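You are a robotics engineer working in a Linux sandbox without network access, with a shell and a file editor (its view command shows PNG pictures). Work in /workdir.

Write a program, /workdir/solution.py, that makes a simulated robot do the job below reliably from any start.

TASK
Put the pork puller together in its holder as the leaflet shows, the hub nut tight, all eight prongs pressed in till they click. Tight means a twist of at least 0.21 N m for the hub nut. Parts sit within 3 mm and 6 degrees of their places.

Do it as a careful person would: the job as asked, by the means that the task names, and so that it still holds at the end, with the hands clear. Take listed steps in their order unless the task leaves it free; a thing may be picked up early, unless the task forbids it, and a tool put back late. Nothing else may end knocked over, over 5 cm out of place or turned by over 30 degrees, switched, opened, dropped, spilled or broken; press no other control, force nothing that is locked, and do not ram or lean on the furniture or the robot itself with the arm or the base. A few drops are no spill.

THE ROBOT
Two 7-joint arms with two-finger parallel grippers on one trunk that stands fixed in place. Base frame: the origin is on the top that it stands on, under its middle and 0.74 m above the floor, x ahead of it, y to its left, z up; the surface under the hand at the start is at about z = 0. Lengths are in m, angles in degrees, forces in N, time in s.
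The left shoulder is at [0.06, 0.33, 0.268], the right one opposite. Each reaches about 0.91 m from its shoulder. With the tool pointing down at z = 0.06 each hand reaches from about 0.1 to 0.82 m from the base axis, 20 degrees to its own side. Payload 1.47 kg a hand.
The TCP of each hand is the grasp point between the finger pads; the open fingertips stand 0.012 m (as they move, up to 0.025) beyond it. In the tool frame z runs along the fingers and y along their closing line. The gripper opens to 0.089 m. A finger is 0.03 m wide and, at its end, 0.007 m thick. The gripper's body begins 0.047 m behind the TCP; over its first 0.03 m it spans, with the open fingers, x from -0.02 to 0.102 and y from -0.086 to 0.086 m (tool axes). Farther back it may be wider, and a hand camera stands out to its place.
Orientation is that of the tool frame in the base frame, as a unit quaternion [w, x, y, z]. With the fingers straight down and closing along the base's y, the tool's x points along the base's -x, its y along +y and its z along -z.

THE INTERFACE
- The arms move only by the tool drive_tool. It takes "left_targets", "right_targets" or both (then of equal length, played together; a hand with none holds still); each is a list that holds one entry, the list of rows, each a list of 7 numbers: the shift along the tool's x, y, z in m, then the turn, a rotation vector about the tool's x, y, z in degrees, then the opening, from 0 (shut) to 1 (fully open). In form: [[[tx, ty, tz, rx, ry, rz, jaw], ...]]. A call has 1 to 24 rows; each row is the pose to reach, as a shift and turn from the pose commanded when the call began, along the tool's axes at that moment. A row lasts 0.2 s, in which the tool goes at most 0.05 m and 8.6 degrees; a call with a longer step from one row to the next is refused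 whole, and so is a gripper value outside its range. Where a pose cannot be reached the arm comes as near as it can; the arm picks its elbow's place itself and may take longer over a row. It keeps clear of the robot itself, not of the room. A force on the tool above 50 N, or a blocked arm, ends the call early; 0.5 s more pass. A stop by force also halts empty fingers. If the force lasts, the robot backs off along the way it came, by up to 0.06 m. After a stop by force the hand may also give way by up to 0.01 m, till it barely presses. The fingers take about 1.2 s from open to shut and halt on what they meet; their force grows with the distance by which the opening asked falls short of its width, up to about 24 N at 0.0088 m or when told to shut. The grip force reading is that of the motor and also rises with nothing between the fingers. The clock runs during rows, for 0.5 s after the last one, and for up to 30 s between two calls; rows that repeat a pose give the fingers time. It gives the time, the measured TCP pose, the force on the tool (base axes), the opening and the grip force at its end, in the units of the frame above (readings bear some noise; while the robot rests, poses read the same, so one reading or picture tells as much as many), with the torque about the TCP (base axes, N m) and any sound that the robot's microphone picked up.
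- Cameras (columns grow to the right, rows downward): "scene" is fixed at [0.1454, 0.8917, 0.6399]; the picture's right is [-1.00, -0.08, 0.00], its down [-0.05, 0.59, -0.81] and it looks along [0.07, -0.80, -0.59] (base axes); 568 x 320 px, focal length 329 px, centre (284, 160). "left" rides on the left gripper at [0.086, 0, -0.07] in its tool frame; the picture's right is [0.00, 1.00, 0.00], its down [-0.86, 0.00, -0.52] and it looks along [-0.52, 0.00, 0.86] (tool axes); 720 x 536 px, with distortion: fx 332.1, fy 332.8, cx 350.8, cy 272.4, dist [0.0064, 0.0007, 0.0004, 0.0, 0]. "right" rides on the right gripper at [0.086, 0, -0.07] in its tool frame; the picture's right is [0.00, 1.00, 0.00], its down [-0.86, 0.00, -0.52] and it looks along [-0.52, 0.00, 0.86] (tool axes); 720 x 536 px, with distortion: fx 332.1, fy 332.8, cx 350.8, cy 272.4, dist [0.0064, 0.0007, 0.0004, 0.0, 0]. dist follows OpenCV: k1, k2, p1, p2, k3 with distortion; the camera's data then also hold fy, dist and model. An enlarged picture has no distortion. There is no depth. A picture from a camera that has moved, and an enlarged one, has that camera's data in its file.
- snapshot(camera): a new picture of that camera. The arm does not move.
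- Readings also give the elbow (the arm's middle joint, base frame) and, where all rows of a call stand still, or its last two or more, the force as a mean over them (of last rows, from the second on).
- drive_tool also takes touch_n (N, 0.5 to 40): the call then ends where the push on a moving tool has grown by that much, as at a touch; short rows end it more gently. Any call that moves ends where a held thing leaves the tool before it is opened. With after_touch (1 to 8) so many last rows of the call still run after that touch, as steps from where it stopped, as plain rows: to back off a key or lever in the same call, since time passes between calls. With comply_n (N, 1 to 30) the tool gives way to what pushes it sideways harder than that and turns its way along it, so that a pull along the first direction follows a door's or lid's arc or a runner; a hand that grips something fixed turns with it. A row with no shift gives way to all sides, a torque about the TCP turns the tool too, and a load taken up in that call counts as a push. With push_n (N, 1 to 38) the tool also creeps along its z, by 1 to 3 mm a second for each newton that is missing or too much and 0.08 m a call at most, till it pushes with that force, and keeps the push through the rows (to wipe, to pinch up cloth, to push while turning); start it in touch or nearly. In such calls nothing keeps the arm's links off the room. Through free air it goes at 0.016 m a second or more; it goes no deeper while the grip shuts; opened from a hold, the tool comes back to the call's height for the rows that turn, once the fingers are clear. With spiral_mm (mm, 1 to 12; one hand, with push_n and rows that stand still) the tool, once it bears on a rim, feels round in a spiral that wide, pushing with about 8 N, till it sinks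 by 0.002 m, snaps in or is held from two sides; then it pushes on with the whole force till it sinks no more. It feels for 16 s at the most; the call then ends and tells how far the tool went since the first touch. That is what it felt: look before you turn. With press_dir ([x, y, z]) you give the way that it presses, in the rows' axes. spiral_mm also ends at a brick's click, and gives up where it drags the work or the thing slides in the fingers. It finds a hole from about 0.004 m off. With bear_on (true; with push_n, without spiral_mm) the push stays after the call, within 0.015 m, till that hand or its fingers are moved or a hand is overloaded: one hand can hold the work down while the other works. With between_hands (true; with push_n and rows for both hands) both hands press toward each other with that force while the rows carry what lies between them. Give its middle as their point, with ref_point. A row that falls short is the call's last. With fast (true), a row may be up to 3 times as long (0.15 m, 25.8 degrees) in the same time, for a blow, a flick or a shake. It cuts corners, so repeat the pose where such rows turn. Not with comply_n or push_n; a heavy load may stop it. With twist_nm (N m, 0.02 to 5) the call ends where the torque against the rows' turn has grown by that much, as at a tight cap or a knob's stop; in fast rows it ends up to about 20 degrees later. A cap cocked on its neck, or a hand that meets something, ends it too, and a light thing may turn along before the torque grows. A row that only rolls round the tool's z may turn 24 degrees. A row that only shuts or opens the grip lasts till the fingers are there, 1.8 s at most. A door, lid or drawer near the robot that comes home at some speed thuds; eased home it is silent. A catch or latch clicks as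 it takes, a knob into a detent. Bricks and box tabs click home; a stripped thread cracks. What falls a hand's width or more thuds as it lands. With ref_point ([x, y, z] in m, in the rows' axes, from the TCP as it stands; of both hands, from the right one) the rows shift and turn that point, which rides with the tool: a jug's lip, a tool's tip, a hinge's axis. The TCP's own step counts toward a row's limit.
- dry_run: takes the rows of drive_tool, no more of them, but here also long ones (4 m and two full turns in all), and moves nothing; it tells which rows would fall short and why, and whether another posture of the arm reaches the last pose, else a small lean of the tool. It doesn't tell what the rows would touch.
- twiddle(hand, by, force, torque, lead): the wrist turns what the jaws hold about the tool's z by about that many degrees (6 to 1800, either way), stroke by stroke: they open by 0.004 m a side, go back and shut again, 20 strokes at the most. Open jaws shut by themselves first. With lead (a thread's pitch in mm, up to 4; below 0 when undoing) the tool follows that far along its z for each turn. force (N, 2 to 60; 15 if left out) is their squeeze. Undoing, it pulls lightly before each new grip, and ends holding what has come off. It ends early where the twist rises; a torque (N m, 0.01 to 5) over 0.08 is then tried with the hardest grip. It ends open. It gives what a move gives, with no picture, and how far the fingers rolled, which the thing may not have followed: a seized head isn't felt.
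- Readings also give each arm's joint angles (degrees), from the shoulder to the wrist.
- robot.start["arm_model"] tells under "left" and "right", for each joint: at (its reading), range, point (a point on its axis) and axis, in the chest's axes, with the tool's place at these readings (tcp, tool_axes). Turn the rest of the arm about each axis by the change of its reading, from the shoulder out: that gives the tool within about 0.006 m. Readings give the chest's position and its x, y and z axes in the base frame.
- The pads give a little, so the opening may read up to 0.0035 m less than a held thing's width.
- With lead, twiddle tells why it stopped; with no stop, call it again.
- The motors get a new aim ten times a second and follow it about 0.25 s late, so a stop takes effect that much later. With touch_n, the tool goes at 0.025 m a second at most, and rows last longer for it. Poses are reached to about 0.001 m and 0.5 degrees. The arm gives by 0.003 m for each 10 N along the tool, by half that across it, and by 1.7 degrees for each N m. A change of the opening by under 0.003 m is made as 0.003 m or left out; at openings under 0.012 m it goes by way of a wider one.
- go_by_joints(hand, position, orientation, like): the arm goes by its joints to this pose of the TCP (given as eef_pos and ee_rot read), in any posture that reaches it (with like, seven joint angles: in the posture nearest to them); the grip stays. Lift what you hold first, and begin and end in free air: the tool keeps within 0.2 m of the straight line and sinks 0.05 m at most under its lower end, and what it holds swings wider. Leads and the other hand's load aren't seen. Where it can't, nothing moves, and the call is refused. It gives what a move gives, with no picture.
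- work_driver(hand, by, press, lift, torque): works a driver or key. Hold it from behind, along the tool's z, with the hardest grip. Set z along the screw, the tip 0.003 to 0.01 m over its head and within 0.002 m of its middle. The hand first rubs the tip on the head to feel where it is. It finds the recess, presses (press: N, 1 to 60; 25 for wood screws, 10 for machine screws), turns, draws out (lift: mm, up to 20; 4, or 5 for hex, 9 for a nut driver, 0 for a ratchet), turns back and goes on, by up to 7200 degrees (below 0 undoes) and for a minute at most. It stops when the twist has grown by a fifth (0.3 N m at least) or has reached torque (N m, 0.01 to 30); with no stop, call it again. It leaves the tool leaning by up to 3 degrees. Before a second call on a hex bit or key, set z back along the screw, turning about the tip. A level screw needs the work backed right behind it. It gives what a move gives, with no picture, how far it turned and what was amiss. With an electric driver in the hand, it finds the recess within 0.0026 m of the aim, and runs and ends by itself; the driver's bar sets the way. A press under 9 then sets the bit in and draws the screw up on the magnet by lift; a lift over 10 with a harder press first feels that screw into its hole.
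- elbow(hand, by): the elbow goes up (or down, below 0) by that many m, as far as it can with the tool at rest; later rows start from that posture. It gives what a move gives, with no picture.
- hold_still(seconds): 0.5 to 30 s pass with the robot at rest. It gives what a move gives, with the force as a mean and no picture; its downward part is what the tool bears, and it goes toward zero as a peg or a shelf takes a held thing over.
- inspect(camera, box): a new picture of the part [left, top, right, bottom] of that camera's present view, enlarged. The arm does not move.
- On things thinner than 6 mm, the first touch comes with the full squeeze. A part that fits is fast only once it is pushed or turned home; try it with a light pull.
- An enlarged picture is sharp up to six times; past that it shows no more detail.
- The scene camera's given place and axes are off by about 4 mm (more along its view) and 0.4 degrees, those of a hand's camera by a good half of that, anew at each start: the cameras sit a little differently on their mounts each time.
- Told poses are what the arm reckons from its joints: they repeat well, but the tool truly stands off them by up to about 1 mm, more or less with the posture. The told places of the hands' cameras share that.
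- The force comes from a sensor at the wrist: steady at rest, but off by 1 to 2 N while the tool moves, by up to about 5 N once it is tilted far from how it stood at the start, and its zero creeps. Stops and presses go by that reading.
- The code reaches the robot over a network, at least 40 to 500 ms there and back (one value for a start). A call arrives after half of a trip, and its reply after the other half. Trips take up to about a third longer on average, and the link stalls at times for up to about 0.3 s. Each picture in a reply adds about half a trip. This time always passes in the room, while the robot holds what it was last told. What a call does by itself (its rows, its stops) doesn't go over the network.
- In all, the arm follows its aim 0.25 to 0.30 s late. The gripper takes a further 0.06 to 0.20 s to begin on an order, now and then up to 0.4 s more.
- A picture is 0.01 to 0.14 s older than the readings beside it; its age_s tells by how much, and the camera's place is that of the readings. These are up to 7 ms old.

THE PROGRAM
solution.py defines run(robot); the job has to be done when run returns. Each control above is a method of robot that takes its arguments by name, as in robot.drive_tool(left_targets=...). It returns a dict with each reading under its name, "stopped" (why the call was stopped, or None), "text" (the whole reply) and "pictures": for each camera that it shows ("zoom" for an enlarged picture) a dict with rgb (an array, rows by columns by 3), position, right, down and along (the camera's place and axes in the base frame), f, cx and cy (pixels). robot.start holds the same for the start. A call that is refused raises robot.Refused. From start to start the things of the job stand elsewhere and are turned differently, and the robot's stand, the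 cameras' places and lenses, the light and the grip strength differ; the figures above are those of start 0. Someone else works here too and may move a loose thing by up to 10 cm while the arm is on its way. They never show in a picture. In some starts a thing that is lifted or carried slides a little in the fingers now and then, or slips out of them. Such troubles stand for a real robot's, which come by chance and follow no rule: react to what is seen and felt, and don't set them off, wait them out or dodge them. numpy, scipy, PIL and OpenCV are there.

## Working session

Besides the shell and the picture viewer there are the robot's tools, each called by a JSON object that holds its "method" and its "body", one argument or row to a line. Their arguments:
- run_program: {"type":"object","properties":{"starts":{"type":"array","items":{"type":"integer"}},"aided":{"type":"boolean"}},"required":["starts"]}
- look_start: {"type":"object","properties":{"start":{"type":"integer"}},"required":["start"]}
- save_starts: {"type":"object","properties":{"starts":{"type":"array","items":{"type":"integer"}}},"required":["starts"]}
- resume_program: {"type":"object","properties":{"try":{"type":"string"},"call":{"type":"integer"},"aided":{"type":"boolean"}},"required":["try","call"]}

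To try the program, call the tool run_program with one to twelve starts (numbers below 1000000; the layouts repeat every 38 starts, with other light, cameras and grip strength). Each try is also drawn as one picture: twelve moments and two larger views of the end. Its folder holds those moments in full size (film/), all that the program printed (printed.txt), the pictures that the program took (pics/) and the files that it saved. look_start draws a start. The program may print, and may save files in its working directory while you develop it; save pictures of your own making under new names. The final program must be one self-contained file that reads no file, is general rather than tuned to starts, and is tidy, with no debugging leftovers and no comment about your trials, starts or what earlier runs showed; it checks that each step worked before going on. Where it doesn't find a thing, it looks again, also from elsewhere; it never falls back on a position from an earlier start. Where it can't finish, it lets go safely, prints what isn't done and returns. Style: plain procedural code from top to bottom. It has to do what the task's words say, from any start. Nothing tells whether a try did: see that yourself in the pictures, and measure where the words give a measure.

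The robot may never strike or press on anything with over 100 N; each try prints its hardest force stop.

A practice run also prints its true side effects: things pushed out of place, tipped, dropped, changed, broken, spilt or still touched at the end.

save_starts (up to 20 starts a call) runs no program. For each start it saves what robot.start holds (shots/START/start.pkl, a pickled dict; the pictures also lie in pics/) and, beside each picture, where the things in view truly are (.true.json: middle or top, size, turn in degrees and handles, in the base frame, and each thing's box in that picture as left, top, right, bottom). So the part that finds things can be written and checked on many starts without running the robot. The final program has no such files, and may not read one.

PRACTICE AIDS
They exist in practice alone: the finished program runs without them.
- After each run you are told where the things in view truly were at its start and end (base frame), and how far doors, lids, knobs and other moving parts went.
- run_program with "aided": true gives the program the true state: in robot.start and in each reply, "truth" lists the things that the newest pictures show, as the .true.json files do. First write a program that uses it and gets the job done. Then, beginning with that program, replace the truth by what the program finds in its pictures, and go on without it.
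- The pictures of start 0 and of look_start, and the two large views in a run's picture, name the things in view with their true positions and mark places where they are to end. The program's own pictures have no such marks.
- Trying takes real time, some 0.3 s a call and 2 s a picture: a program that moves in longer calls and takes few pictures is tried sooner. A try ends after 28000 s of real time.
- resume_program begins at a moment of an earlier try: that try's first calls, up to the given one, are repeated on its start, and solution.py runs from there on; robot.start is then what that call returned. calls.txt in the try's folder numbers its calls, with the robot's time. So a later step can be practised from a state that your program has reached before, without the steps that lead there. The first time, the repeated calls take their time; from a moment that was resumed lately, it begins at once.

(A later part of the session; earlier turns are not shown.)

```bash
cd /workdir; cat src/f_task.py
```

```text
# ---------------------------------------------------------------- looking around

THINGS = ['leaflet', 'holder', 'rack', 'guard', 'disc', 'sleeve', 'nut']
FAR_MERIT = 0.28
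NEAR_MERIT = 0.36


def bodies(without=()):
    return [(SHAPES[name], pose) for name, pose in job.poses.items() if name not in without]


def loaded_rack():
    return SHAPES['rack'] + [solid for name in job.racked for solid in set_at(SHAPES[name], RACK_PLACES[name])]


def set_rack(pose):
    job.poses['rack'] = pose
    job.poses.update({name: chain(pose, standing(*np.array(RACK_PLACES[name]) * MM)) for name in job.racked})


def survey(bearings):
    views = []
    for hand in BASES:
        use(hand)
        set_fingers(hand, FULL_OPENING)
        for bearing in bearings:
            travel(hand, lookout(hand, bearing))
            views.append(wide_view(hand))
    return views


def find_things(needed):
    """Looks the table over, again from other places if need be, and notes where the loose things are."""
    views = []
    for bearings in ((50, 8, -35), (70, 30, -14, -60)):
        views += survey(bearings)
        for name in [name for name in THINGS if name not in job.poses]:
            found = candidates(name, loaded_rack() if name == 'rack' else SHAPES[name], views, bodies())
            log(f'find {name} ' + ' '.join(f'{show(p)} q{q:.2f}' for p, q in found[:2]))  #D
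            if found and found[0][1] > FAR_MERIT:
                job.poses[name] = found[0][0]
                if name == 'rack':
                    set_rack(found[0][0])
        if all(name in job.poses for name in THINGS + needed):
            break
    missing = [name for name in needed if name not in job.poses]
    if missing:
        raise Setback('not found: ' + ', '.join(missing))


def calibrate(hand):
    """Finds how the camera truly sits on the hand, from views of the holder with the wrist turned."""
    use(hand)
    holder, things, points = job.poses['holder'], obstacles(hand), hand_skin(FULL_OPENING)
    bearing, radius = arm_terms(hand, holder)[:2]
    views, marks, pixels = [], [], []
    for share, height in ((0, 0.22), (0.1, 0.11), (0.5, 0.11), (0.9, 0.11), (1, 0.22)):
        poses = [arm_pose(hand, [bearing, min(radius, 0.57), z, 0, 0, roll])
                 for z in (height, height + 0.05) for roll in range(-120, 121, 10)]
        poses = [pose for pose in poses if spare_room(hand, pose, points, things).min() > 0.008]
        poses = [pose for pose in poses if pose[0][2] == poses[0][0][2]]
        poses = [poses[k] for k in np.argsort(abs(np.linspace(0, 1, len(poses)) - share))]
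        pose = next((pose for pose in poses if in_reach(hand, pose)), None)
        if pose is None:
            continue
        travel(hand, pose)
        view = close_view(hand, holder[0], 0.085)
        seen, merit = fit([view], SHAPES['holder'], holder, [10, 10, 4, 0.5, 0.5, 3], [12, 12, 0, 0, 0, 2],
                          others=bodies(['holder']))
        if merit > 0.4:
            views.append(view)
            marks.append(to_local(seen, visible_edges(view, SHAPES['holder'], seen)[0]))
            pixels.append(project(view, to_base(seen, marks[-1])))
    if len(views) < 3:
        raise Setback(f'the {hand} camera did not get a good look at the holder')

    def solved(values):
        return (values[:3], turn(values[3:6])), shifted(holder, [*values[6:8], 0, 0, 0, values[8]], (holder[0], np.eye(3)))

    def misfit(values):
        error, place = solved(values * spread)
        moved = [SimpleNamespace(**{**vars(view), 'pose': chain(view.pose, error)}) for view in views]
        misses = [project(view, to_base(place, mark)) - seen for view, mark, seen in zip(moved, marks, pixels)]
        return np.r_[np.vstack(misses).ravel() * 0.1, values]

    spread = np.array([2.5 * MM] * 3 + [0.3] * 3 + [10 * MM, 10 * MM, 3])
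    result = least_squares(misfit, np.zeros(9))
    job.mount_error[hand], place = solved(result.x * spread)
    log(f'calibrate {hand} {(result.x * spread)[:3] / MM} {(result.x * spread)[3:6]} {show(place)} rms {10 * np.std(result.fun[:-9]):.2f}')  #D
    if job.calibrated:
        job.offset[hand] = holder[0] - place[0]
        job.aim[hand] = job.aim[hand][0] + job.offset[hand], job.aim[hand][1]
    else:
        job.poses['holder'] = place
    job.calibrated.append(hand)


# ---------------------------------------------------------------- choosing a grip

def grip_rule(low, width, approach, release, entry, spins=range(0, 360, 15)):
    """In mm: the fingers' lowest corner over the part's foot, the part's width, the openings to come and
    to let go with, and how deep the part goes in; then the directions from which it may be gripped."""
    return SimpleNamespace(low=low * MM, width=width * MM, approach=approach * MM, release=release * MM,
                           entry=entry * MM, spins=spins)


GRIPS = {'shaft': grip_rule(96, 12, 44, 36, 35.5), 'guard': grip_rule(10, 32, 62, 52, 98),
         'sleeve': grip_rule(14, 24, 52, 42, 76), 'disc': grip_rule(11, 28, 37, 37, 40, range(45, 360, 90)),
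         'nut': grip_rule(4, 28, 56, 42, 9.5),
         **{name: grip_rule(20 if 'short' in name else 30, 12, 32, 22, 10) for name in PRONGS}}
SEATS = {'shaft': 16 * MM, 'guard': 74 * MM, 'sleeve': 96 * MM, 'disc': 132 * MM, 'nut': 162.5 * MM}
STEPS = [*SEATS, *PRONGS]
NUT_DOWN = 156 * MM


def height_of(name):
    return max(solid['outer'][-1, 1] for solid in SHAPES[name] if 'outer' in solid)


def radius_of(name):
    return max(solid['outer'][:, 0].max() for solid in SHAPES[name] if 'outer' in solid)


def seat_of(name):
    """The pose that the part takes when it is put in its place."""
    if name in PRONGS:
        kind, _, number = name.split()
        return chain(job.poses['disc'], standing(*np.array([*SOCKETS[kind][int(number) - 1], 6]) * MM))
    base = job.poses['holder'][0] if name == 'shaft' else to_base(job.poses['shaft'], UP * height_of('shaft'))
    return standing(*base[:2], SEATS[name], yaw_of(job.poses['holder']))


def set_disc(pose):
    job.poses['disc'] = pose
    job.poses.update({name: seat_of(name) for name in PRONGS if name in job.placed})


def tool_on(name, spin, lean):
    """The tool's pose in the part's frame when it grips from that direction, leaning by so much."""
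    axes = turn(UP * spin) @ turn([0, lean, 0]) * [1, -1, -1]
    pads = GRIPS[name].low + 10 * MM * np.cos(np.radians(lean)) + 16 * MM * abs(np.sin(np.radians(lean)))
    return UP * pads - axes[:, 2] * (fingertip(GRIPS[name].width) - 10 * MM), axes


def awkwardness(hand, pose, lifts, points, things):
    """How tight things are for the tool at the pose and above it; endless where it doesn't fit."""
    room = np.inf
    for lift in lifts:
        room = np.minimum(room, spare_room(hand, raised(pose, lift), points, things))
        if room.min() < 0:
            return np.inf
    return 10 * (np.maximum(1 - room / 0.025, 0) ** 2).sum() + (arm_terms(hand, pose)[5] / 90) ** 2


def grip_plans(name):
    """Hands, leans, and spins about the part at its pick-up and at its seat; those with most room first."""
    rule, here, seat = GRIPS[name], job.poses[name], seat_of(name)
    period = 90 if name in ('shaft', 'disc') else 15
    coming, leaving, plans = hand_skin(rule.approach), hand_skin(rule.release), []
    for lean in (0, 10, 20, 30, -12, -45):
        for hand in BASES:
            around_part = obstacles(hand, [name])
            around_seat = obstacles(hand, [name] + ([] if name in PRONGS else list(SEATS)))
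            picks = {spin: awkwardness(hand, chain(here, tool_on(name, spin, lean)), (0, 0.03, 0.07), coming, around_part)
                     for spin in rule.spins}
            if min(picks.values()) == np.inf:
                continue
            puts = {spin: awkwardness(hand, chain(seat, tool_on(name, spin, lean)), (0, rule.entry + 0.03), leaving,
                                      around_seat) for spin in rule.spins}
            reach = length(here[0] - BASES[hand]) ** 2 + length(seat[0] - BASES[hand]) ** 2
            cost = abs(lean) / 3 + 5 * reach + 10 * job.mishaps.count((name, hand))
            plans += [(picks[a] + puts[b] + cost, hand, lean, a, b)
                      for a in picks for b in puts if (a - b) % period == 0]
    log(f'plans {name} {min(plans, default=0)}')  #D
    return [plan[1:] for plan in sorted(plans) if plan[0] < np.inf]


def choose_grip(name):
    """The best plan in which the robot itself finds both ends in reach."""
    answers = {}
    for hand, lean, pick_spin, put_spin in grip_plans(name):
        use(hand)
        for end, spin, pose in (('pick', pick_spin, job.poses[name]), ('put', put_spin, seat_of(name))):
            if (hand, lean, end, spin) not in answers:
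                answers[hand, lean, end, spin] = in_reach(hand, chain(pose, tool_on(name, spin, lean)))
            if not answers[hand, lean, end, spin]:
                break
        else:
            log(f'plan {hand} {lean} {pick_spin} {put_spin} after {len(answers)}')  #D
            return hand, lean, pick_spin, put_spin
    raise Setback(f'no way to reach the {name}')


# ---------------------------------------------------------------- taking a part

def lose(name):
    """Forgets where a thing was, and gives up the attempt."""
    for lost in [name, *job.racked] if name == 'rack' else [name]:
        job.poses.pop(lost, None)
    if name in job.racked:
        job.racked.remove(name)
    raise Setback(f'the {name} is not where it was')


def spot_part(hand, name, search):
    """Measures the part where it is thought to stand, with the rack if it stands in that."""
    pose = job.poses[name]
    ends = to_base(pose, [0 * UP, height_of(name) * UP])
    if name in job.racked:
        view = close_view(hand, ends, 0.03 + search * MM)
        ranges = [search, search, 0, 0, 0, search / 4]
        rack, merit = fit([view], loaded_rack(), job.poses['rack'], ranges, ranges, (pose[0], np.eye(3)),
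                          bodies(['rack', *job.racked]))
        if merit < FAR_MERIT:
            lose('rack')
        set_rack(rack)
        _, merit = fit([view], SHAPES[name], job.poses[name], [0.3, 0.3, 0.3, 0.3, 0.3, 0], others=bodies([name]))
    else:
        view = close_view(hand, ends, radius_of(name) + (search + 4) * MM)
        spin = search / 2 * (name == 'disc')
        job.poses[name], merit = fit([view], SHAPES[name], pose, [search, search, 0.5, 0, 0, spin],
                                     [search, search, 0, 0, 0, spin], others=bodies([name]))
    if merit < NEAR_MERIT:
        lose(name)


def take(name, hand, lean, spin):
    """Grips the part and lifts it clear of where it stood."""
    rule, on_part = GRIPS[name], tool_on(name, spin, lean)
    tallest = max(height_of(other) for other in (job.racked if name in job.racked else [name]))
    above = max(tallest + 0.012, 0.05) - rule.low
    set_fingers(hand, rule.approach)
    travel(hand, raised(chain(job.poses[name], on_part), above))
    spot_part(hand, name, 12)
    goal = chain(job.poses[name], on_part)
    trim(hand, raised(goal, above), job.poses[name][0] + UP * above)
    if not drive(hand, [goal], touch_n=4):
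        raise Setback(f'the fingers did not get down to the {name}')
    spot_part(hand, name, 3)
    goal = chain(job.poses[name], on_part)
    if length(goal[0] - measured(hand)[0]) > 0.8 * MM:
        trim(hand, goal, job.poses[name][0])
    set_fingers(hand, 0)
    width = opening_of(hand)
    if abs(width - rule.width) > 3.5 * MM:
        raise Setback(f'the fingers did not close on the {name}')
    job.held, job.grip = name, chain(inverse(measured(hand)), job.poses[name])
    job.origin = job.poses.pop(name), name in job.racked
    job.racked = [other for other in job.racked if other != name]
    job.grip[0][1] = 0
    log_truth('gripped', hand, name)  #D
    drive(hand, [raised(job.aim[hand], 0.045 if name == 'shaft' else 0.03)])
    if opening_of(hand) < width - 1.5 * MM:
        set_back(hand)
        raise Setback(f'the {name} slid through the fingers')


def set_back(hand):
    """Lowers the held part, which is over the place that it came from, till it stands, and lets go."""
    drive(hand, [chain(job.origin[0], inverse(job.grip))], touch_n=3)
    opening = GRIPS[job.held].release
    note_release()
    set_fingers(hand, opening)


# ---------------------------------------------------------------- putting a part in

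def spot_held(hand, view, slides=(0,)):
    """Measures how the held part now sits in the fingers, trying it slid down by so many mm."""
    name, tool = job.held, measured(hand)
    pads = to_base(tool, UP * 0.012), tool[1]
    twist = 3 * (name == 'disc')
    pose, merit = max((fit([view], SHAPES[name], raised(chain(tool, job.grip), -slide * MM), [2, 0.7, 2, 0.5, 2, twist],
                           [4, 1.2, 8, 0, 6, twist], pads, bodies()) for slide in slides), key=lambda entry: entry[1])
    log_slide(chain(tool, job.grip), pose, pads, merit)  #D
    if merit > FAR_MERIT:
        job.grip = chain(inverse(tool), pose)


def held_view(hand, points=()):
    name, part = job.held, chain(measured(hand), job.grip)
    return close_view(hand, [part[0], to_base(part, UP * height_of(name)), *points], max(radius_of(name) + 2 * MM, 0.025))


def spot_seat(hand, view, name):
    """Measures the holder, the shaft's tip or the disc anew, whichever is to take the part."""
    base = 'holder' if name == 'shaft' else 'disc' if name in PRONGS else 'shaft'
    others = bodies([base]) + [(SHAPES[name], chain(measured(hand), job.grip))]
    frame = (seat_of(name)[0] + UP * GRIPS[name].entry, np.eye(3))
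    spread = [1.5, 1.5, 0.7, 0, 0, 0.2] if base == 'holder' else [1.5, 1.5, 0.7, 0.3, 0.3, 1.5 * (base == 'disc')]
    pose, merit = fit([view], SHAPES[base], job.poses[base], spread, [3, 3, 0, 0, 0, 0], frame, others)
    if base != 'disc':
        if merit > NEAR_MERIT:
            job.poses[base] = pose
        return
    if merit < NEAR_MERIT:
        pose, merit = max((fit([view], SHAPES[base], chain(job.poses[base], standing(0, 0, 0, yaw)), [2, 2, 0.7, 0, 0, 5],
                               [3, 3, 0, 0, 0, 6], others=others) for yaw in range(-40, 41, 10)), key=lambda entry: entry[1])
    if merit < NEAR_MERIT:
        raise Setback(f'the socket for the {name} cannot be made out')
    set_disc(pose)


def push(hand, force, shifts=np.zeros((5, 3)), **options):
    """Pushes straight down with the force while the tool goes through the shifts."""
    axes = job.aim[hand][1]
    rows = [[*np.round(shift @ axes, 6).tolist(), 0, 0, 0, job.jaw[hand]] for shift in shifts]
    note_reply(job.robot.drive_tool(**{hand + '_targets': [rows]}, push_n=force, press_dir=(-UP @ axes).tolist(), **options))
    log(f'   push {force} {show(measured(hand))} F{job.reading[hand + "_ft_force"]} {job.heard}')  #D
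    job.aim[hand] = measured(hand)
    check_hold(hand)


def clicked():
    return any('snap' in sound or 'click' in sound for sound in job.heard)


def press_home(hand, forces):
    """Presses on a prong, harder and harder and rocking it a little, till it clicks; then eases off.

    Under load the arm bends away from its base, so it is led toward the base by as much.
    """
    inward = (BASES[hand] - job.aim[hand][0]) * [1, 1, 0]
    lead = 0.17 * MM * np.outer([0.25, 0.5, 0.75, 1, 1], inward / length(inward))
    loops = [(*around(1.2 * MM * (1 + k // 8), 45 * k), 0) for k in range(16)] + [(0, 0, 0)] * 2
    last = 0
    for force in forces:
        if not clicked():
            push(hand, force, lead * (force - last))
            last = force
        if not clicked():
            push(hand, force, np.array(loops))
    push(hand, 1, -lead * last)


def set_upright(name, hand):
    """Leads a clicked prong back to its place over the holder, since the shaft tilts and turns in its play."""
    holder, disc = job.poses['holder'], job.poses['disc']
    askew = wrap(yaw_of(disc) - yaw_of(holder), 90)
    set_disc(standing(*holder[0][:2], disc[0][2], yaw_of(disc) - askew * (abs(askew) < 5)))
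    shift = (seat_of(name)[0] - chain(measured(hand), job.grip)[0]) * [1, 1, 0]
    log(f'   upright {shift / MM}')  #D
    if length(shift) < 5 * MM:
        drive(hand, [(job.aim[hand][0] + shift, job.aim[hand][1])])


def put(name, hand, spin):
    """Carries the held part to its place, sets it in turned by the spin, and lets go.

    The guard slides the last bit by itself, as the hand would meet the shaft's tip.
    """
    rule = GRIPS[name]
    short = 24 * MM if name == 'guard' else 0

    def tool_at(height):
        return chain(chain(seat_of(name), standing(0, 0, height, spin)), inverse(job.grip))

    def is_in():
        depth = rule.entry - to_local(seat_of(name), chain(measured(hand), job.grip)[0])[2]
        log(f'   depth {depth / MM:.1f} of {rule.entry / MM:.1f}')  #D
        return depth > max(rule.entry - short - 6 * MM, 5 * MM)

    spot_held(hand, held_view(hand, [chain(measured(hand), job.grip)[0] - 0.03 * UP]), (0, 14, 28, 42))
    travel(hand, tool_at(rule.entry + 0.03))
    for _ in range(3):
        mouth = seat_of(name)[0] + UP * rule.entry
        view = held_view(hand, [mouth])
        spot_held(hand, view, (0, 14))
        if name not in ('guard', 'disc'):
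            spot_seat(hand, view, name)
        log_truth('above', hand, name)  #D
        trim(hand, tool_at(rule.entry + 4 * MM), mouth)
        drive(hand, [tool_at(short or -2 * MM)], touch_n=4)
        if is_in():
            break
        push(hand, 6, spiral_mm=3)
        if is_in():
            break
        drive(hand, [tool_at(rule.entry + 0.03)])
    else:
        raise Setback(f'the {name} does not go in')
    if name in PRONGS:
        press_home(hand, [15])
        if clicked():
            set_upright(name, hand)
    elif job.reading[hand + '_ft_force'][2] > 4:
        push(hand, 1)
    job.held, job.poses[name] = None, chain(seat_of(name), standing(0, 0, 0, spin))
    set_fingers(hand, rule.release)
    drive(hand, [raised(job.aim[hand], max(height_of(name), 0 if name in PRONGS else rule.entry - short) - rule.low + 0.012)])


def measure_seated(name, hand, heights=(0,)):
    """Measures a placed part, trying it so many mm higher; returns its pose, or None if it isn't there."""
    pose = job.poses[name]
    ends = to_base(pose, [0 * UP, (height_of(name) + max(heights) * MM) * UP])
    view = close_view(hand, ends, max(radius_of(name) + 2 * MM, 0.03))
    spin = 3 * (name == 'disc')
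    seen, merit = max((fit([view], SHAPES[name], raised(pose, height * MM), [0.5, 0.5, 3, 0.5, 0.5, spin],
                           [0, 0, 8, 0, 0, spin], others=bodies([name])) for height in heights), key=lambda entry: entry[1])
    log_truth('placed', hand, name)  #D
    return seen if merit > NEAR_MERIT else None


def check_seat(name, hand):
    """Makes sure that the part is down on its seat; if it hangs above that, it is to be taken again."""
    seen = measure_seated(name, hand, (0, 14, 28))
    if seen is None:
        lose(name)
    if seen[0][2] > SEATS[name] + 3 * MM:
        job.poses[name] = seen
        raise Setback(f'the {name} has not gone down to its seat')
    if name == 'disc':
        job.poses[name] = standing(*job.poses[name][0], yaw_of(seen))


# ---------------------------------------------------------------- making it fast

def onto_nut(hand):
    """Brings the open fingers round the nut, upright and with the wrist in the middle of its range."""
    def tool_at(height):
        return arm_pose(hand, [*arm_terms(hand, raised(chain(job.poses['nut'], tool_on('nut', 0, 0)), height))[:5], 0])

    set_fingers(hand, GRIPS['nut'].release)
    travel(hand, tool_at(0.025))
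    seen = measure_seated('nut', hand)
    if seen is None:
        job.placed.remove('nut')
        lose('nut')
    job.poses['nut'] = standing(*seen[0])
    trim(hand, tool_at(0.025), seen[0] + 0.025 * UP)
    if not drive(hand, [tool_at(0)], touch_n=4):
        raise Setback('the fingers did not get down to the nut')


def off_nut(hand):
    job.aim[hand] = measured(hand)
    set_fingers(hand, GRIPS['nut'].release)
    drive(hand, [raised(job.aim[hand], 0.03)])


def stands_twist(hand):
    """Turns the nut on with the hardest grip, and tells whether it stands a good deal more than is asked."""
    set_fingers(hand, 0)
    rows = [[0, 0, 0, 0, 0, 1.5 * k, 0] for k in range(1, 25)]
    note_reply(job.robot.drive_tool(**{hand + '_targets': [rows]}, twist_nm=0.26))
    return 'torque grew' in (job.reading['stopped'] or '')


def tighten(hand):
    """Runs the nut down and tightens it. Where it binds before it is down, it is backed off and started again."""
    stopped = False
    for _ in range(9):
        onto_nut(hand)
        down = job.poses['nut'][0][2] < NUT_DOWN + 2 * MM
        if stopped and down and stands_twist(hand):
            off_nut(hand)
            return
        if stopped and not down:
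            note_reply(job.robot.twiddle(hand=hand, by=-200, force=24, lead=-1.25))
            stopped = False
        else:
            note_reply(job.robot.twiddle(hand=hand, by=1800, force=15, torque=0.3, lead=1.25))
            stopped = bool(job.reading['stopped'])
        log('   twiddle ' + job.reading['text'].split('fingers rolled')[-1].replace('\n', ' ') + show(measured(hand)))  #D
        off_nut(hand)
    raise Setback('the nut does not get tight')


def press_tip(name, hand):
    """Presses a prong that stands in its socket home with the shut fingertips."""
    top = to_base(job.poses[name], UP * height_of(name))
    goal = top + 0.025 * UP, arm_pose(hand, arm_terms(hand, measured(hand)) * [1, 1, 1, 0, 0, 1])[1]
    travel(hand, raised(goal, 0.015))
    set_fingers(hand, 0)
    trim(hand, raised(goal, 0.008), top + 0.008 * UP)
    if drive(hand, [raised(goal, -0.004)], touch_n=3):
        job.placed.remove(name)
        lose(name)
    press_home(hand, [18, 26, 34])
    drive(hand, [raised(job.aim[hand], 0.02)])
    if not clicked():
        raise Setback(f'the {name} did not click')


# ---------------------------------------------------------------- the job

def fit_part(name):
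    """Does what is left to do for the part."""
    if name not in job.placed:
        if not job.held:
            if name not in job.poses:
                find_things(['rack' if name in job.racked else name])
            hand, lean, pick_spin, put_spin = choose_grip(name)
            job.spin, job.heard = put_spin - pick_spin, []
            take(name, hand, lean, pick_spin)
        put(name, job.hand, job.spin)
        if name not in PRONGS:
            check_seat(name, job.hand)
        job.placed.append(name)
    if name == 'nut':
        tighten(job.hand)
    if name in PRONGS and not clicked():
        press_tip(name, job.hand)


def get_ready():
    for hand in BASES:
        drive(hand, [raised(job.aim[hand], 0.38 - job.aim[hand][0][2])])
    for hand in BASES:
        reset_arm(hand)
    find_things(['leaflet', 'holder', 'rack'])
    for hand in ('right', 'left'):
        if hand not in job.calibrated:
            calibrate(hand)


def back_off():
    """Lets go of anything but the part that is being carried, and lifts the hand."""
    hand = job.hand
    if not job.held and job.jaw[hand] == 0:
        set_fingers(hand, opening_of(hand) + 0.012)
    job.aim[hand] = measured(hand)
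    drive(hand, [raised(job.aim[hand], np.clip(0.37 - job.aim[hand][0][2], 0, 0.06))])


def persist(tries, action, *arguments):
    """Does the action, afresh after each setback; tells whether it came through."""
    for attempt in range(tries):
        try:
            if attempt:
                back_off()
            action(*arguments)
            return True
        except (Setback, job.robot.Refused) as trouble:
            print(f'Setback: {trouble}')
            log(f'SETBACK {trouble}')  #D
    return False


def leave():
    """Puts back what may still be held, and takes both hands clear."""
    if job.held:
        travel(job.hand, raised(chain(job.origin[0], inverse(job.grip)), 0.05))
        set_back(job.hand)
    back_off()
    for hand in sorted(BASES, key=lambda hand: hand != job.hand):
        park(hand)


def begin(robot):
    job.robot, job.reading, job.heard, job.mishaps = robot, robot.start, [], []
    job.poses, job.racked, job.calibrated, job.placed, job.done = {}, list(RACK_PLACES), [], [], []
    job.held, job.step, job.hand = None, None, 'left'
    job.offset = {hand: np.zeros(3) for hand in BASES}
    job.mount_error = {hand: standing(0, 0) for hand in BASES}
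    job.jaw = {hand: 1 for hand in BASES}
    job.aim = {hand: measured(hand) for hand in BASES}
    job.camera = {}
    for hand in BASES:
        picture = robot.start['pictures'][hand]
        job.camera[hand] = (chain(inverse(measured(hand)), told_camera(picture)), picture['f'],
                            (picture['cx'], picture['cy']), np.array(picture['rgb'].shape[1::-1]))


def run(robot):
    begin(robot)
    if persist(3, get_ready):
        for job.step in STEPS:
            if job.step in job.done: continue  #D
            if not persist(7, fit_part, job.step):
                break
            job.done.append(job.step)
    if not persist(3, leave):
        print('Not done: taking the hands clear')
    undone = [name for name in STEPS if name not in job.done]
    print('Not done: ' + ', '.join(undone) if undone else 'The pork puller is together: nut tight, eight prongs clicked in.')
```

```bash
cd /workdir; cat src/e_move.py; cat dev/hooks.py
```

```text
# ---------------------------------------------------------------- the robot

job = SimpleNamespace()
FULL_OPENING = 0.0888
SHOULDER = 0.268
PACE = 0.04
OUTWARD = {'left': 1, 'right': -1}
RESTING_JOINTS = [-45, -11, 0, 105, 0, 85, 0]


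class Setback(Exception):
    """A step went wrong in a way that a fresh attempt may mend."""


def measured(hand):
    w, x, y, z = job.reading[hand + '_ee_rot']
    return job.reading[hand + '_eef_pos'] + job.offset[hand], Rotation.from_quat([x, y, z, w]).as_matrix()


def opening_of(hand):
    return job.reading[hand + '_opening']


def raised(pose, height):
    return pose[0] + UP * height, pose[1]


def note_reply(reply):
    job.reading = reply
    job.heard += [line for line in reply['text'].split('\n') if line.startswith('heard')]
    log_reply(reply)  #D


def note_release():
    """The held part is gone from the fingers; it will first be looked for where it came from."""
    job.poses[job.held], racked = job.origin
    job.racked += [job.held] * racked
    job.held = None


def check_hold(hand):
    name = job.held
    if name and hand == job.hand and opening_of(hand) < 3 * MM:
        note_release()
        raise Setback(f'the {name} slipped out of the fingers')


def rows_for(hand, poses):
    steps = [chain(inverse(job.aim[hand]), pose) for pose in poses]
    return {hand + '_targets': [[[*np.round([*shift, *turn_of(axes)], 6).tolist(), job.jaw[hand]] for shift, axes in steps]]}


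def in_rows(last, path):
    """The path with poses put in, so that no step is longer than a row may be."""
    stops = []
    for pose in path:
        shift, spin = pose[0] - last[0], turn_of(pose[1] @ last[1].T)
        count = int(max(length(shift) / PACE, length(spin) / 8)) + 1
        stops += [(last[0] + shift * k / count, turn(spin * k / count) @ last[1]) for k in range(1, count + 1)]
        last = pose
    return stops


def drive(hand, path, **options):
    """Moves the tool along straight lines through the poses. Tells whether it came to the end."""
    while path:
        path = in_rows(job.aim[hand], path)
        stops, path = path[:24], path[24:]
        note_reply(job.robot.drive_tool(**rows_for(hand, stops), **options))
        aim, real = stops[-1], measured(hand)
        error, twist = real[0] - aim[0], turn_of(real[1] @ aim[1].T)
        arrived = not job.reading['stopped'] and length(error) < 6 * MM and length(twist) < 3
        log_drive(hand, aim, error, twist, len(stops), options)  #D
        share = 0.5 if arrived else 1
        job.aim[hand] = aim[0] + share * error, turn(share * twist) @ aim[1]
        check_hold(hand)
        if not arrived:
            return False
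    return True


def trim(hand, pose, point):
    """Drives to the pose, and again till the tool's point that matters is well in place."""
    for _ in range(4):
        drive(hand, [pose])
        if length((to_base(measured(hand), to_local(pose, point)) - point)[:2]) < 0.45 * MM:
            break


def set_fingers(hand, opening):
    job.jaw[hand] = min(opening / FULL_OPENING, 1)
    if abs(opening_of(hand) - opening) > 2 * MM:
        note_reply(job.robot.drive_tool(**rows_for(hand, [job.aim[hand]])))


def told_camera(picture):
    left, _, right = np.linalg.svd(np.array([picture['right'], picture['down'], picture['along']]).T)
    return np.array(picture['position']), left @ right


def make_view(hand, picture):
    position, axes = told_camera(picture)
    return prepare(SimpleNamespace(
        rgb=picture['rgb'], pose=chain((position + job.offset[hand], axes), job.mount_error[hand]),
        focal=np.array([picture['f'], picture.get('fy', picture['f'])]), bulge=picture.get('dist', [0])[0],
        centre=np.array([picture['cx'], picture['cy']]) - 0.5,
        screens=[(finger_shape(opening_of(hand)), measured(hand))]))


def wide_view(hand):
    view = make_view(hand, job.robot.snapshot(camera=hand)['pictures'][hand])
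    view.masks = colour_masks(view)
    return view


def close_view(hand, points, margin):
    """An enlarged picture of the points with a margin (m) around them."""
    mount, focal, centre, size = job.camera[hand]
    local = to_local(chain(measured(hand), mount), np.reshape(points, (-1, 3)))
    pixels, reach = local[:, :2] / local[:, 2:] * focal + centre, margin / local[:, 2:] * focal
    low, high = np.clip((pixels - reach).min(0), 0, size), np.clip((pixels + reach).max(0), 0, size)
    finest = max(1 / 6, 0.2 * MM * focal / local[:, 2].min())
    half = size / 2 * min(max(*((high - low) / size), finest), 0.95)
    middle = np.clip((low + high) / 2, half, size - half)
    box = [int(value) for value in (*(middle - half), *(middle + half))]
    return make_view(hand, job.robot.inspect(camera=hand, box=box)['pictures']['zoom'])


# ---------------------------------------------------------------- keeping clear

ARM_BASE = [turned([(64, 0), (64, 12), (50, 12), (50, 170), (65, 170), (65, 340)])]
IDLE_ARM = [turned([(135, 120), (135, 650)])]
MAST = [turned([(62, 0), (62, 150)]), block((-250, 10), (-45, 45), (0, 700))]
HAND_BODY = [block((-20, 20), (-30, 30), (-77, -47)), block((-40, 40), (-58, 58), (-150, -77)),
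             block((20, 104), (-26, 26), (-120, -47))]


def distance(shape, points):
    """How far each point lies from the shape, with its bores filled."""
    gaps = []
    for solid in shape:
        if 'low' in solid:
            gaps.append(length(np.maximum(np.maximum(solid['low'] - points, points - solid['high']), 0)))
            continue
        local, outer = points - solid['at'], solid['outer']
        r, z = length(local[:, :2]), local[:, 2]
        gaps += [np.hypot(np.maximum(r - max(r0, r1), 0), z - np.clip(z, z0, z1))
                 for (r0, z0), (r1, z1) in zip(outer, outer[1:]) if z1 > z0]
    return np.min(gaps, axis=0)


def skin(shape, spacing):
    """Points on the outside of a shape."""
    points = []
    for solid in shape:
        if 'low' in solid:
            ticks = [np.linspace(low, high, int((high - low) / spacing) + 2)
                     for low, high in zip(solid['low'], solid['high'])]
            grid = np.stack(np.meshgrid(*ticks), -1).reshape(-1, 3)
            points.append(grid[((grid == solid['low']) | (grid == solid['high'])).any(1)])
        else:
            points += [ring_points(solid['at'] + UP * z, r, spacing)[:, :3] for r, z in solid['outer']]
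    return np.vstack(points)


def hand_skin(opening):
    return np.vstack([skin(finger_shape(opening), 9 * MM), skin(HAND_BODY, 14 * MM)])


def obstacles(hand, without=()):
    """All that the hand has to keep off: shape, pose, a radius that holds it, and the least gap to leave."""
    other = 'left' if hand == 'right' else 'right'
    origin = standing(0, 0)
    found = [(ARM_BASE, standing(*BASES[hand]), 0.36, 6 * MM), (MAST, origin, 0.8, 6 * MM),
             (ARM_BASE + IDLE_ARM, standing(*BASES[other]), 0.7, 6 * MM),
             ([block((-2000, 2000), (-2000, 2000), (-100, 0))], origin, 3, 2 * MM),
             ([block((720, 2000), (-2000, 2000), (0, 2000))], origin, 3, 10 * MM)]
    for name, pose in job.poses.items():
        if name == 'leaflet':
            found.append(([block((-210, 210), (0, 120), (0, 322))], pose, 0.42, 12 * MM))
        elif name not in without:
            found.append((SHAPES[name], pose, 0.17, 2 * MM))
    return found


def wrist_of(hand, pose):
    """The middle of the wrist, from the shoulder, and the arm's balls (middle and radius) next to the hand."""
    shoulder, along = BASES[hand] + UP * SHOULDER, pose[1][:, 2]
    inward = shoulder - pose[0] - along * ((shoulder - pose[0]) @ along)
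    wrist = pose[0] - 0.247 * along + 0.076 * inward / max(length(inward), 1e-6)
    span = length(wrist - shoulder)
    back = (shoulder - wrist) / span
    level = np.cross(back, UP)
    slope = np.degrees(np.arccos(np.clip((span ** 2 + 0.351 ** 2 - 0.298 ** 2) / (2 * span * 0.351), -1, 1)))
    forearm = turn(slope * level / max(length(level), 1e-6)) @ back
    balls = [pose[0] - along * k for k in (0.17, 0.21, 0.25)] + [wrist + forearm * k for k in (0, 0.06, 0.12, 0.18)]
    return span, np.array(balls)


def spare_room(hand, pose, points, things):
    """For each obstacle, the gap that is left beyond its least gap; last, the same for the arm's reach."""
    span, balls = wrist_of(hand, pose)
    cloud = np.vstack([to_base(pose, points), balls])
    radii = np.r_[np.zeros(len(points)), np.full(len(balls), 0.055)]
    room = np.full(len(things) + 1, 0.05)
    for k, (shape, place, size, least) in enumerate(things):
        near = length(cloud - place[0]) < size + radii + 0.03
        near[len(points):] &= shape is not ARM_BASE
        if near.any():
            room[k] = min((distance(shape, to_local(place, cloud[near])) - radii[near]).min() - least, 0.05)
    room[-1] = min(span - 0.15, 0.635 - span, (160 - abs(arm_terms(hand, pose)[5])) * MM, 0.05)
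    return room


def arm_terms(hand, pose):
    """The pose as bearing and radius about the arm's base, height, the tool's swing (two values) and its roll."""
    away = pose[0] - BASES[hand]
    axes = turn(-UP * heading(away)) @ pose[1] * [1, -1, -1]
    pivot = np.cross(UP, axes[:, 2])
    swing = pivot / max(length(pivot), 1e-9) * tilt_of((None, axes))
    return np.array([heading(away), length(away[:2]), away[2], *swing[:2], heading((turn(-swing) @ axes)[:, 0])])


def arm_pose(hand, terms):
    bearing, radius, height, swing_x, swing_y, roll = terms
    axes = turn(UP * bearing) @ turn([swing_x, swing_y, 0]) @ turn(UP * roll) * [1, -1, -1]
    return BASES[hand] + (*around(radius, bearing), height), axes


def route(hand, goal, height):
    """Poses that rise to the height, swing round the arm's base and come down to the goal."""
    ends = [arm_terms(hand, job.aim[hand]), arm_terms(hand, goal)]
    wound = job.reading[hand + '_joint angles'][6] * OUTWARD[hand]
    ends[0][5] = wound + wrap(ends[0][5] - wound)
    tops = [np.array([bearing, max(radius, min(0.1 + 0.7 * height, 0.22)) if height > z else radius, max(height, z), *rest])
            for bearing, radius, z, *rest in ends]
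    corners, poses = [ends[0], *tops, ends[1]], []
    for first, second in zip(corners, corners[1:]):
        change = abs(second - first)
        way = length([np.radians(change[0]) * max(first[1], second[1]), *change[1:3]])
        count = int(np.ceil(max(way / PACE, (change[0] + length(change[3:])) / 8) * 1.05))
        poses += [arm_pose(hand, first + (second - first) * k / count) for k in range(1, count + 1)]
    return poses or [goal]


def clear_route(hand, goal):
    """The lowest route on which the hand and what it holds pass all that is in the way."""
    things, points = obstacles(hand), hand_skin(opening_of(hand))
    if job.held:
        points = np.vstack([points, to_base(job.grip, skin(SHAPES[job.held], 9 * MM))])
    ends = [(pose[0], spare_room(hand, pose, points, things)) for pose in (job.aim[hand], goal)]
    best, best_slack = None, -np.inf
    for height in np.arange(min(job.aim[hand][0][2], goal[0][2], 0.4), 0.45, 0.02):
        path, slack = route(hand, goal, height), np.inf
        for pose in path:
            need = np.min([np.minimum(room - 2 * MM + 0.1 * length(pose[0] - at), 0.02) for at, room in ends], axis=0)
            need[-1] = min(need[-1], 0)
            slack = min(slack, (spare_room(hand, pose, points, things) - need).min())
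            if slack < best_slack:
                break
        if slack > best_slack:
            best, best_slack = path, slack
        if slack >= 0:
            break
    log(f'travel {hand} to {goal[0].round(3)} top {max(p[0][2] for p in best):.3f} slack {best_slack / MM:.1f}')  #D
    return best


def in_reach(hand, goal):
    """Asks the robot whether the hand can come down to the goal, and a little beyond."""
    path = route(hand, raised(goal, -3 * MM), max(goal[0][2] + 0.06, 0.25))
    return 'fall short' not in job.robot.dry_run(**rows_for(hand, path[::-(len(path) // 24 + 1)][::-1]))['text']


def travel(hand, goal):
    """Takes the hand to the goal, and sets the elbow upright where it has sagged on the way."""
    for _ in range(2):
        arrived = drive(hand, clear_route(hand, goal))
        if not arrived and job.reading['stopped']:
            break
        if not arrived or abs(job.reading[hand + '_joint angles'][2]) > 30:
            note_reply(job.robot.elbow(hand=hand, by=0.2))
        if arrived:
            return
    job.mishaps.append((job.step, hand))
    raise Setback(f'the {hand} hand did not get where it was sent')


def lookout(hand, bearing):
    """A high pose with the camera looking straight down."""
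    return arm_pose(hand, [bearing * OUTWARD[hand], 0.29, 0.37, 0, -31, 0])


def resting(hand):
    """A high pose at the arm's own side, with the elbow above the shoulder."""
    return arm_pose(hand, [45 * OUTWARD[hand], 0.42, 0.37, 0, 0, 0])


def reset_arm(hand):
    """From high up, brings the arm to its resting pose in its plain posture."""
    position, axes = resting(hand)
    x, y, z, w = Rotation.from_matrix(axes).as_quat()
    note_reply(job.robot.go_by_joints(hand=hand, position=position.tolist(), orientation=[w, x, y, z], like=RESTING_JOINTS))
    job.aim[hand] = measured(hand)


def park(hand):
    if length(job.aim[hand][0] - resting(hand)[0]) > 0.02:
        travel(hand, resting(hand))
        if np.abs(np.subtract(job.reading[hand + '_joint angles'], RESTING_JOINTS)).max() > 15:
            reset_arm(hand)


def use(hand):
    """Parks the other arm, so that this one has the table to itself."""
    park('left' if hand == 'right' else 'right')
    job.hand = hand


# ==== development only
import pickle, time, os
np.set_printoptions(precision=2, suppress=True, linewidth=170)
DBG = SimpleNamespace(n=0, f=open('log.txt', 'w'), truth=[], pics=0, calls=0, dumps=0, resume=None)
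TNAME = dict(shaft='drive shaft', guard='splash guard', sleeve='spacer sleeve', disc='prong disc', nut='hub nut')
def log(s):
    DBG.f.write(f"[{job.reading['time_s']:.0f}] {s}\n"); DBG.f.flush()
def show(p): return f"({p[0][0]*1e3:.1f} {p[0][1]*1e3:.1f} {p[0][2]*1e3:.1f} y{yaw_of(p):.1f} t{tilt_of(p):.1f})"
def log_reply(r):
    for l in r['text'].split('\n'):
        if l.startswith(('heard', 'stopped')) and 'as much as was asked' not in l: log('   ! ' + l[:200])
def log_drive(hand, aim, error, twist, n, options):
    r = job.reading
    log(f"      . {hand[0]} n{n} {show(measured(hand))} err {error*1e3} {twist} F{np.array(r[hand+'_ft_force'])} o{opening_of(hand)*1e3:.1f} J{np.array(r[hand+'_joint angles']).astype(int)} {'STOP' if r['stopped'] else ''}")
def log_slide(old, new, frame, merit):
    d = (to_base(new, to_local(old, frame[0])) - frame[0]) @ frame[1]
    log(f"   slide {d*1e3} {turn_of(new[1] @ old[1].T) @ frame[1]} q{merit:.2f}")
def log_truth(tag, hand, name):
    mine = chain(measured(hand), job.grip) if job.held else job.poses[name]
    c = to_base(mine, UP * height_of(name) / 2)
    T = [t for t in DBG.truth if t['name'] == TNAME.get(name, name[:-2])]
    if T:
        t = min(T, key=lambda t: length(c - t['centre']))
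        log(f"   truth {tag} {name}: mine-true {(c - t['centre'])*1e3} yaw {yaw_of(mine):.1f}/{t['yaw']} tilt {tilt_of(mine):.1f}/{t['tilt']}")
_make_view, _fit, _run = make_view, fit, run
def make_view(hand, picture):
    v = _make_view(hand, picture); DBG.pics += 1; v.index = DBG.pics
    cv2.imwrite(f'view{v.index:03d}.png', v.rgb[..., ::-1])
    pickle.dump({k: getattr(v, k) for k in ('pose', 'focal', 'bulge', 'centre', 'screens')}, open(f'view{v.index:03d}.pkl', 'wb'))
    return v
def fit(views, shape, pose, spread, search=None, frame=None, others=()):
    p, q = _fit(views, shape, pose, spread, search, frame, others)
    if not hasattr(views[0], 'masks'):
        name = next((k for k, s in SHAPES.items() if s is shape), 'rack+'); DBG.n += 1
        log(f"   fit#{DBG.n} v{views[0].index} {name} {show(p)} moved {(p[0]-pose[0])*1e3} q{q:.2f}")
        pickle.dump(dict(view=views[0].index, name=name, args=(shape, pose, spread, search, frame, others), result=(p, q)), open(f'fit{DBG.n:03d}.pkl', 'wb'))
    return p, q
class Spy:
    def __init__(s, r): s.r = r; s.start = r.start; s.Refused = r.Refused
    def __getattr__(s, k):
        def call(**kw):
            DBG.calls += 1
            out = getattr(s.r, k)(**kw)
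            if k in ('inspect', 'snapshot') and out.get('truth'):
                t = out['truth']; DBG.truth = t['things'] if isinstance(t, dict) else t
            return out
        return call
def dump(tag):
    DBG.dumps += 1
    state = {k: v for k, v in vars(job).items() if k not in ('robot', 'reading')}
    state['reading'] = {k: v for k, v in job.reading.items() if k not in ('pictures', 'truth')}
    pickle.dump((DBG.calls, state), open(f'state{DBG.dumps:02d}.pkl', 'wb'))
    log(f'=== {tag} state{DBG.dumps:02d} call {DBG.calls}')
_fit_part, _begin = fit_part, begin
def fit_part(name):
    dump(name); _fit_part(name)
def begin(robot):
    if DBG.resume is None: return _begin(robot)
    import base64
    DBG.calls, state = pickle.loads(base64.b64decode(DBG.resume))
    vars(job).update(state); job.robot = robot
_get_ready = get_ready
def get_ready():
    if DBG.resume is None: _get_ready()
def run(robot):
    t = time.time()
    try: _run(Spy(robot))
    finally: log(f'end real {time.time()-t:.0f}s cpu {time.process_time():.0f}s')
```

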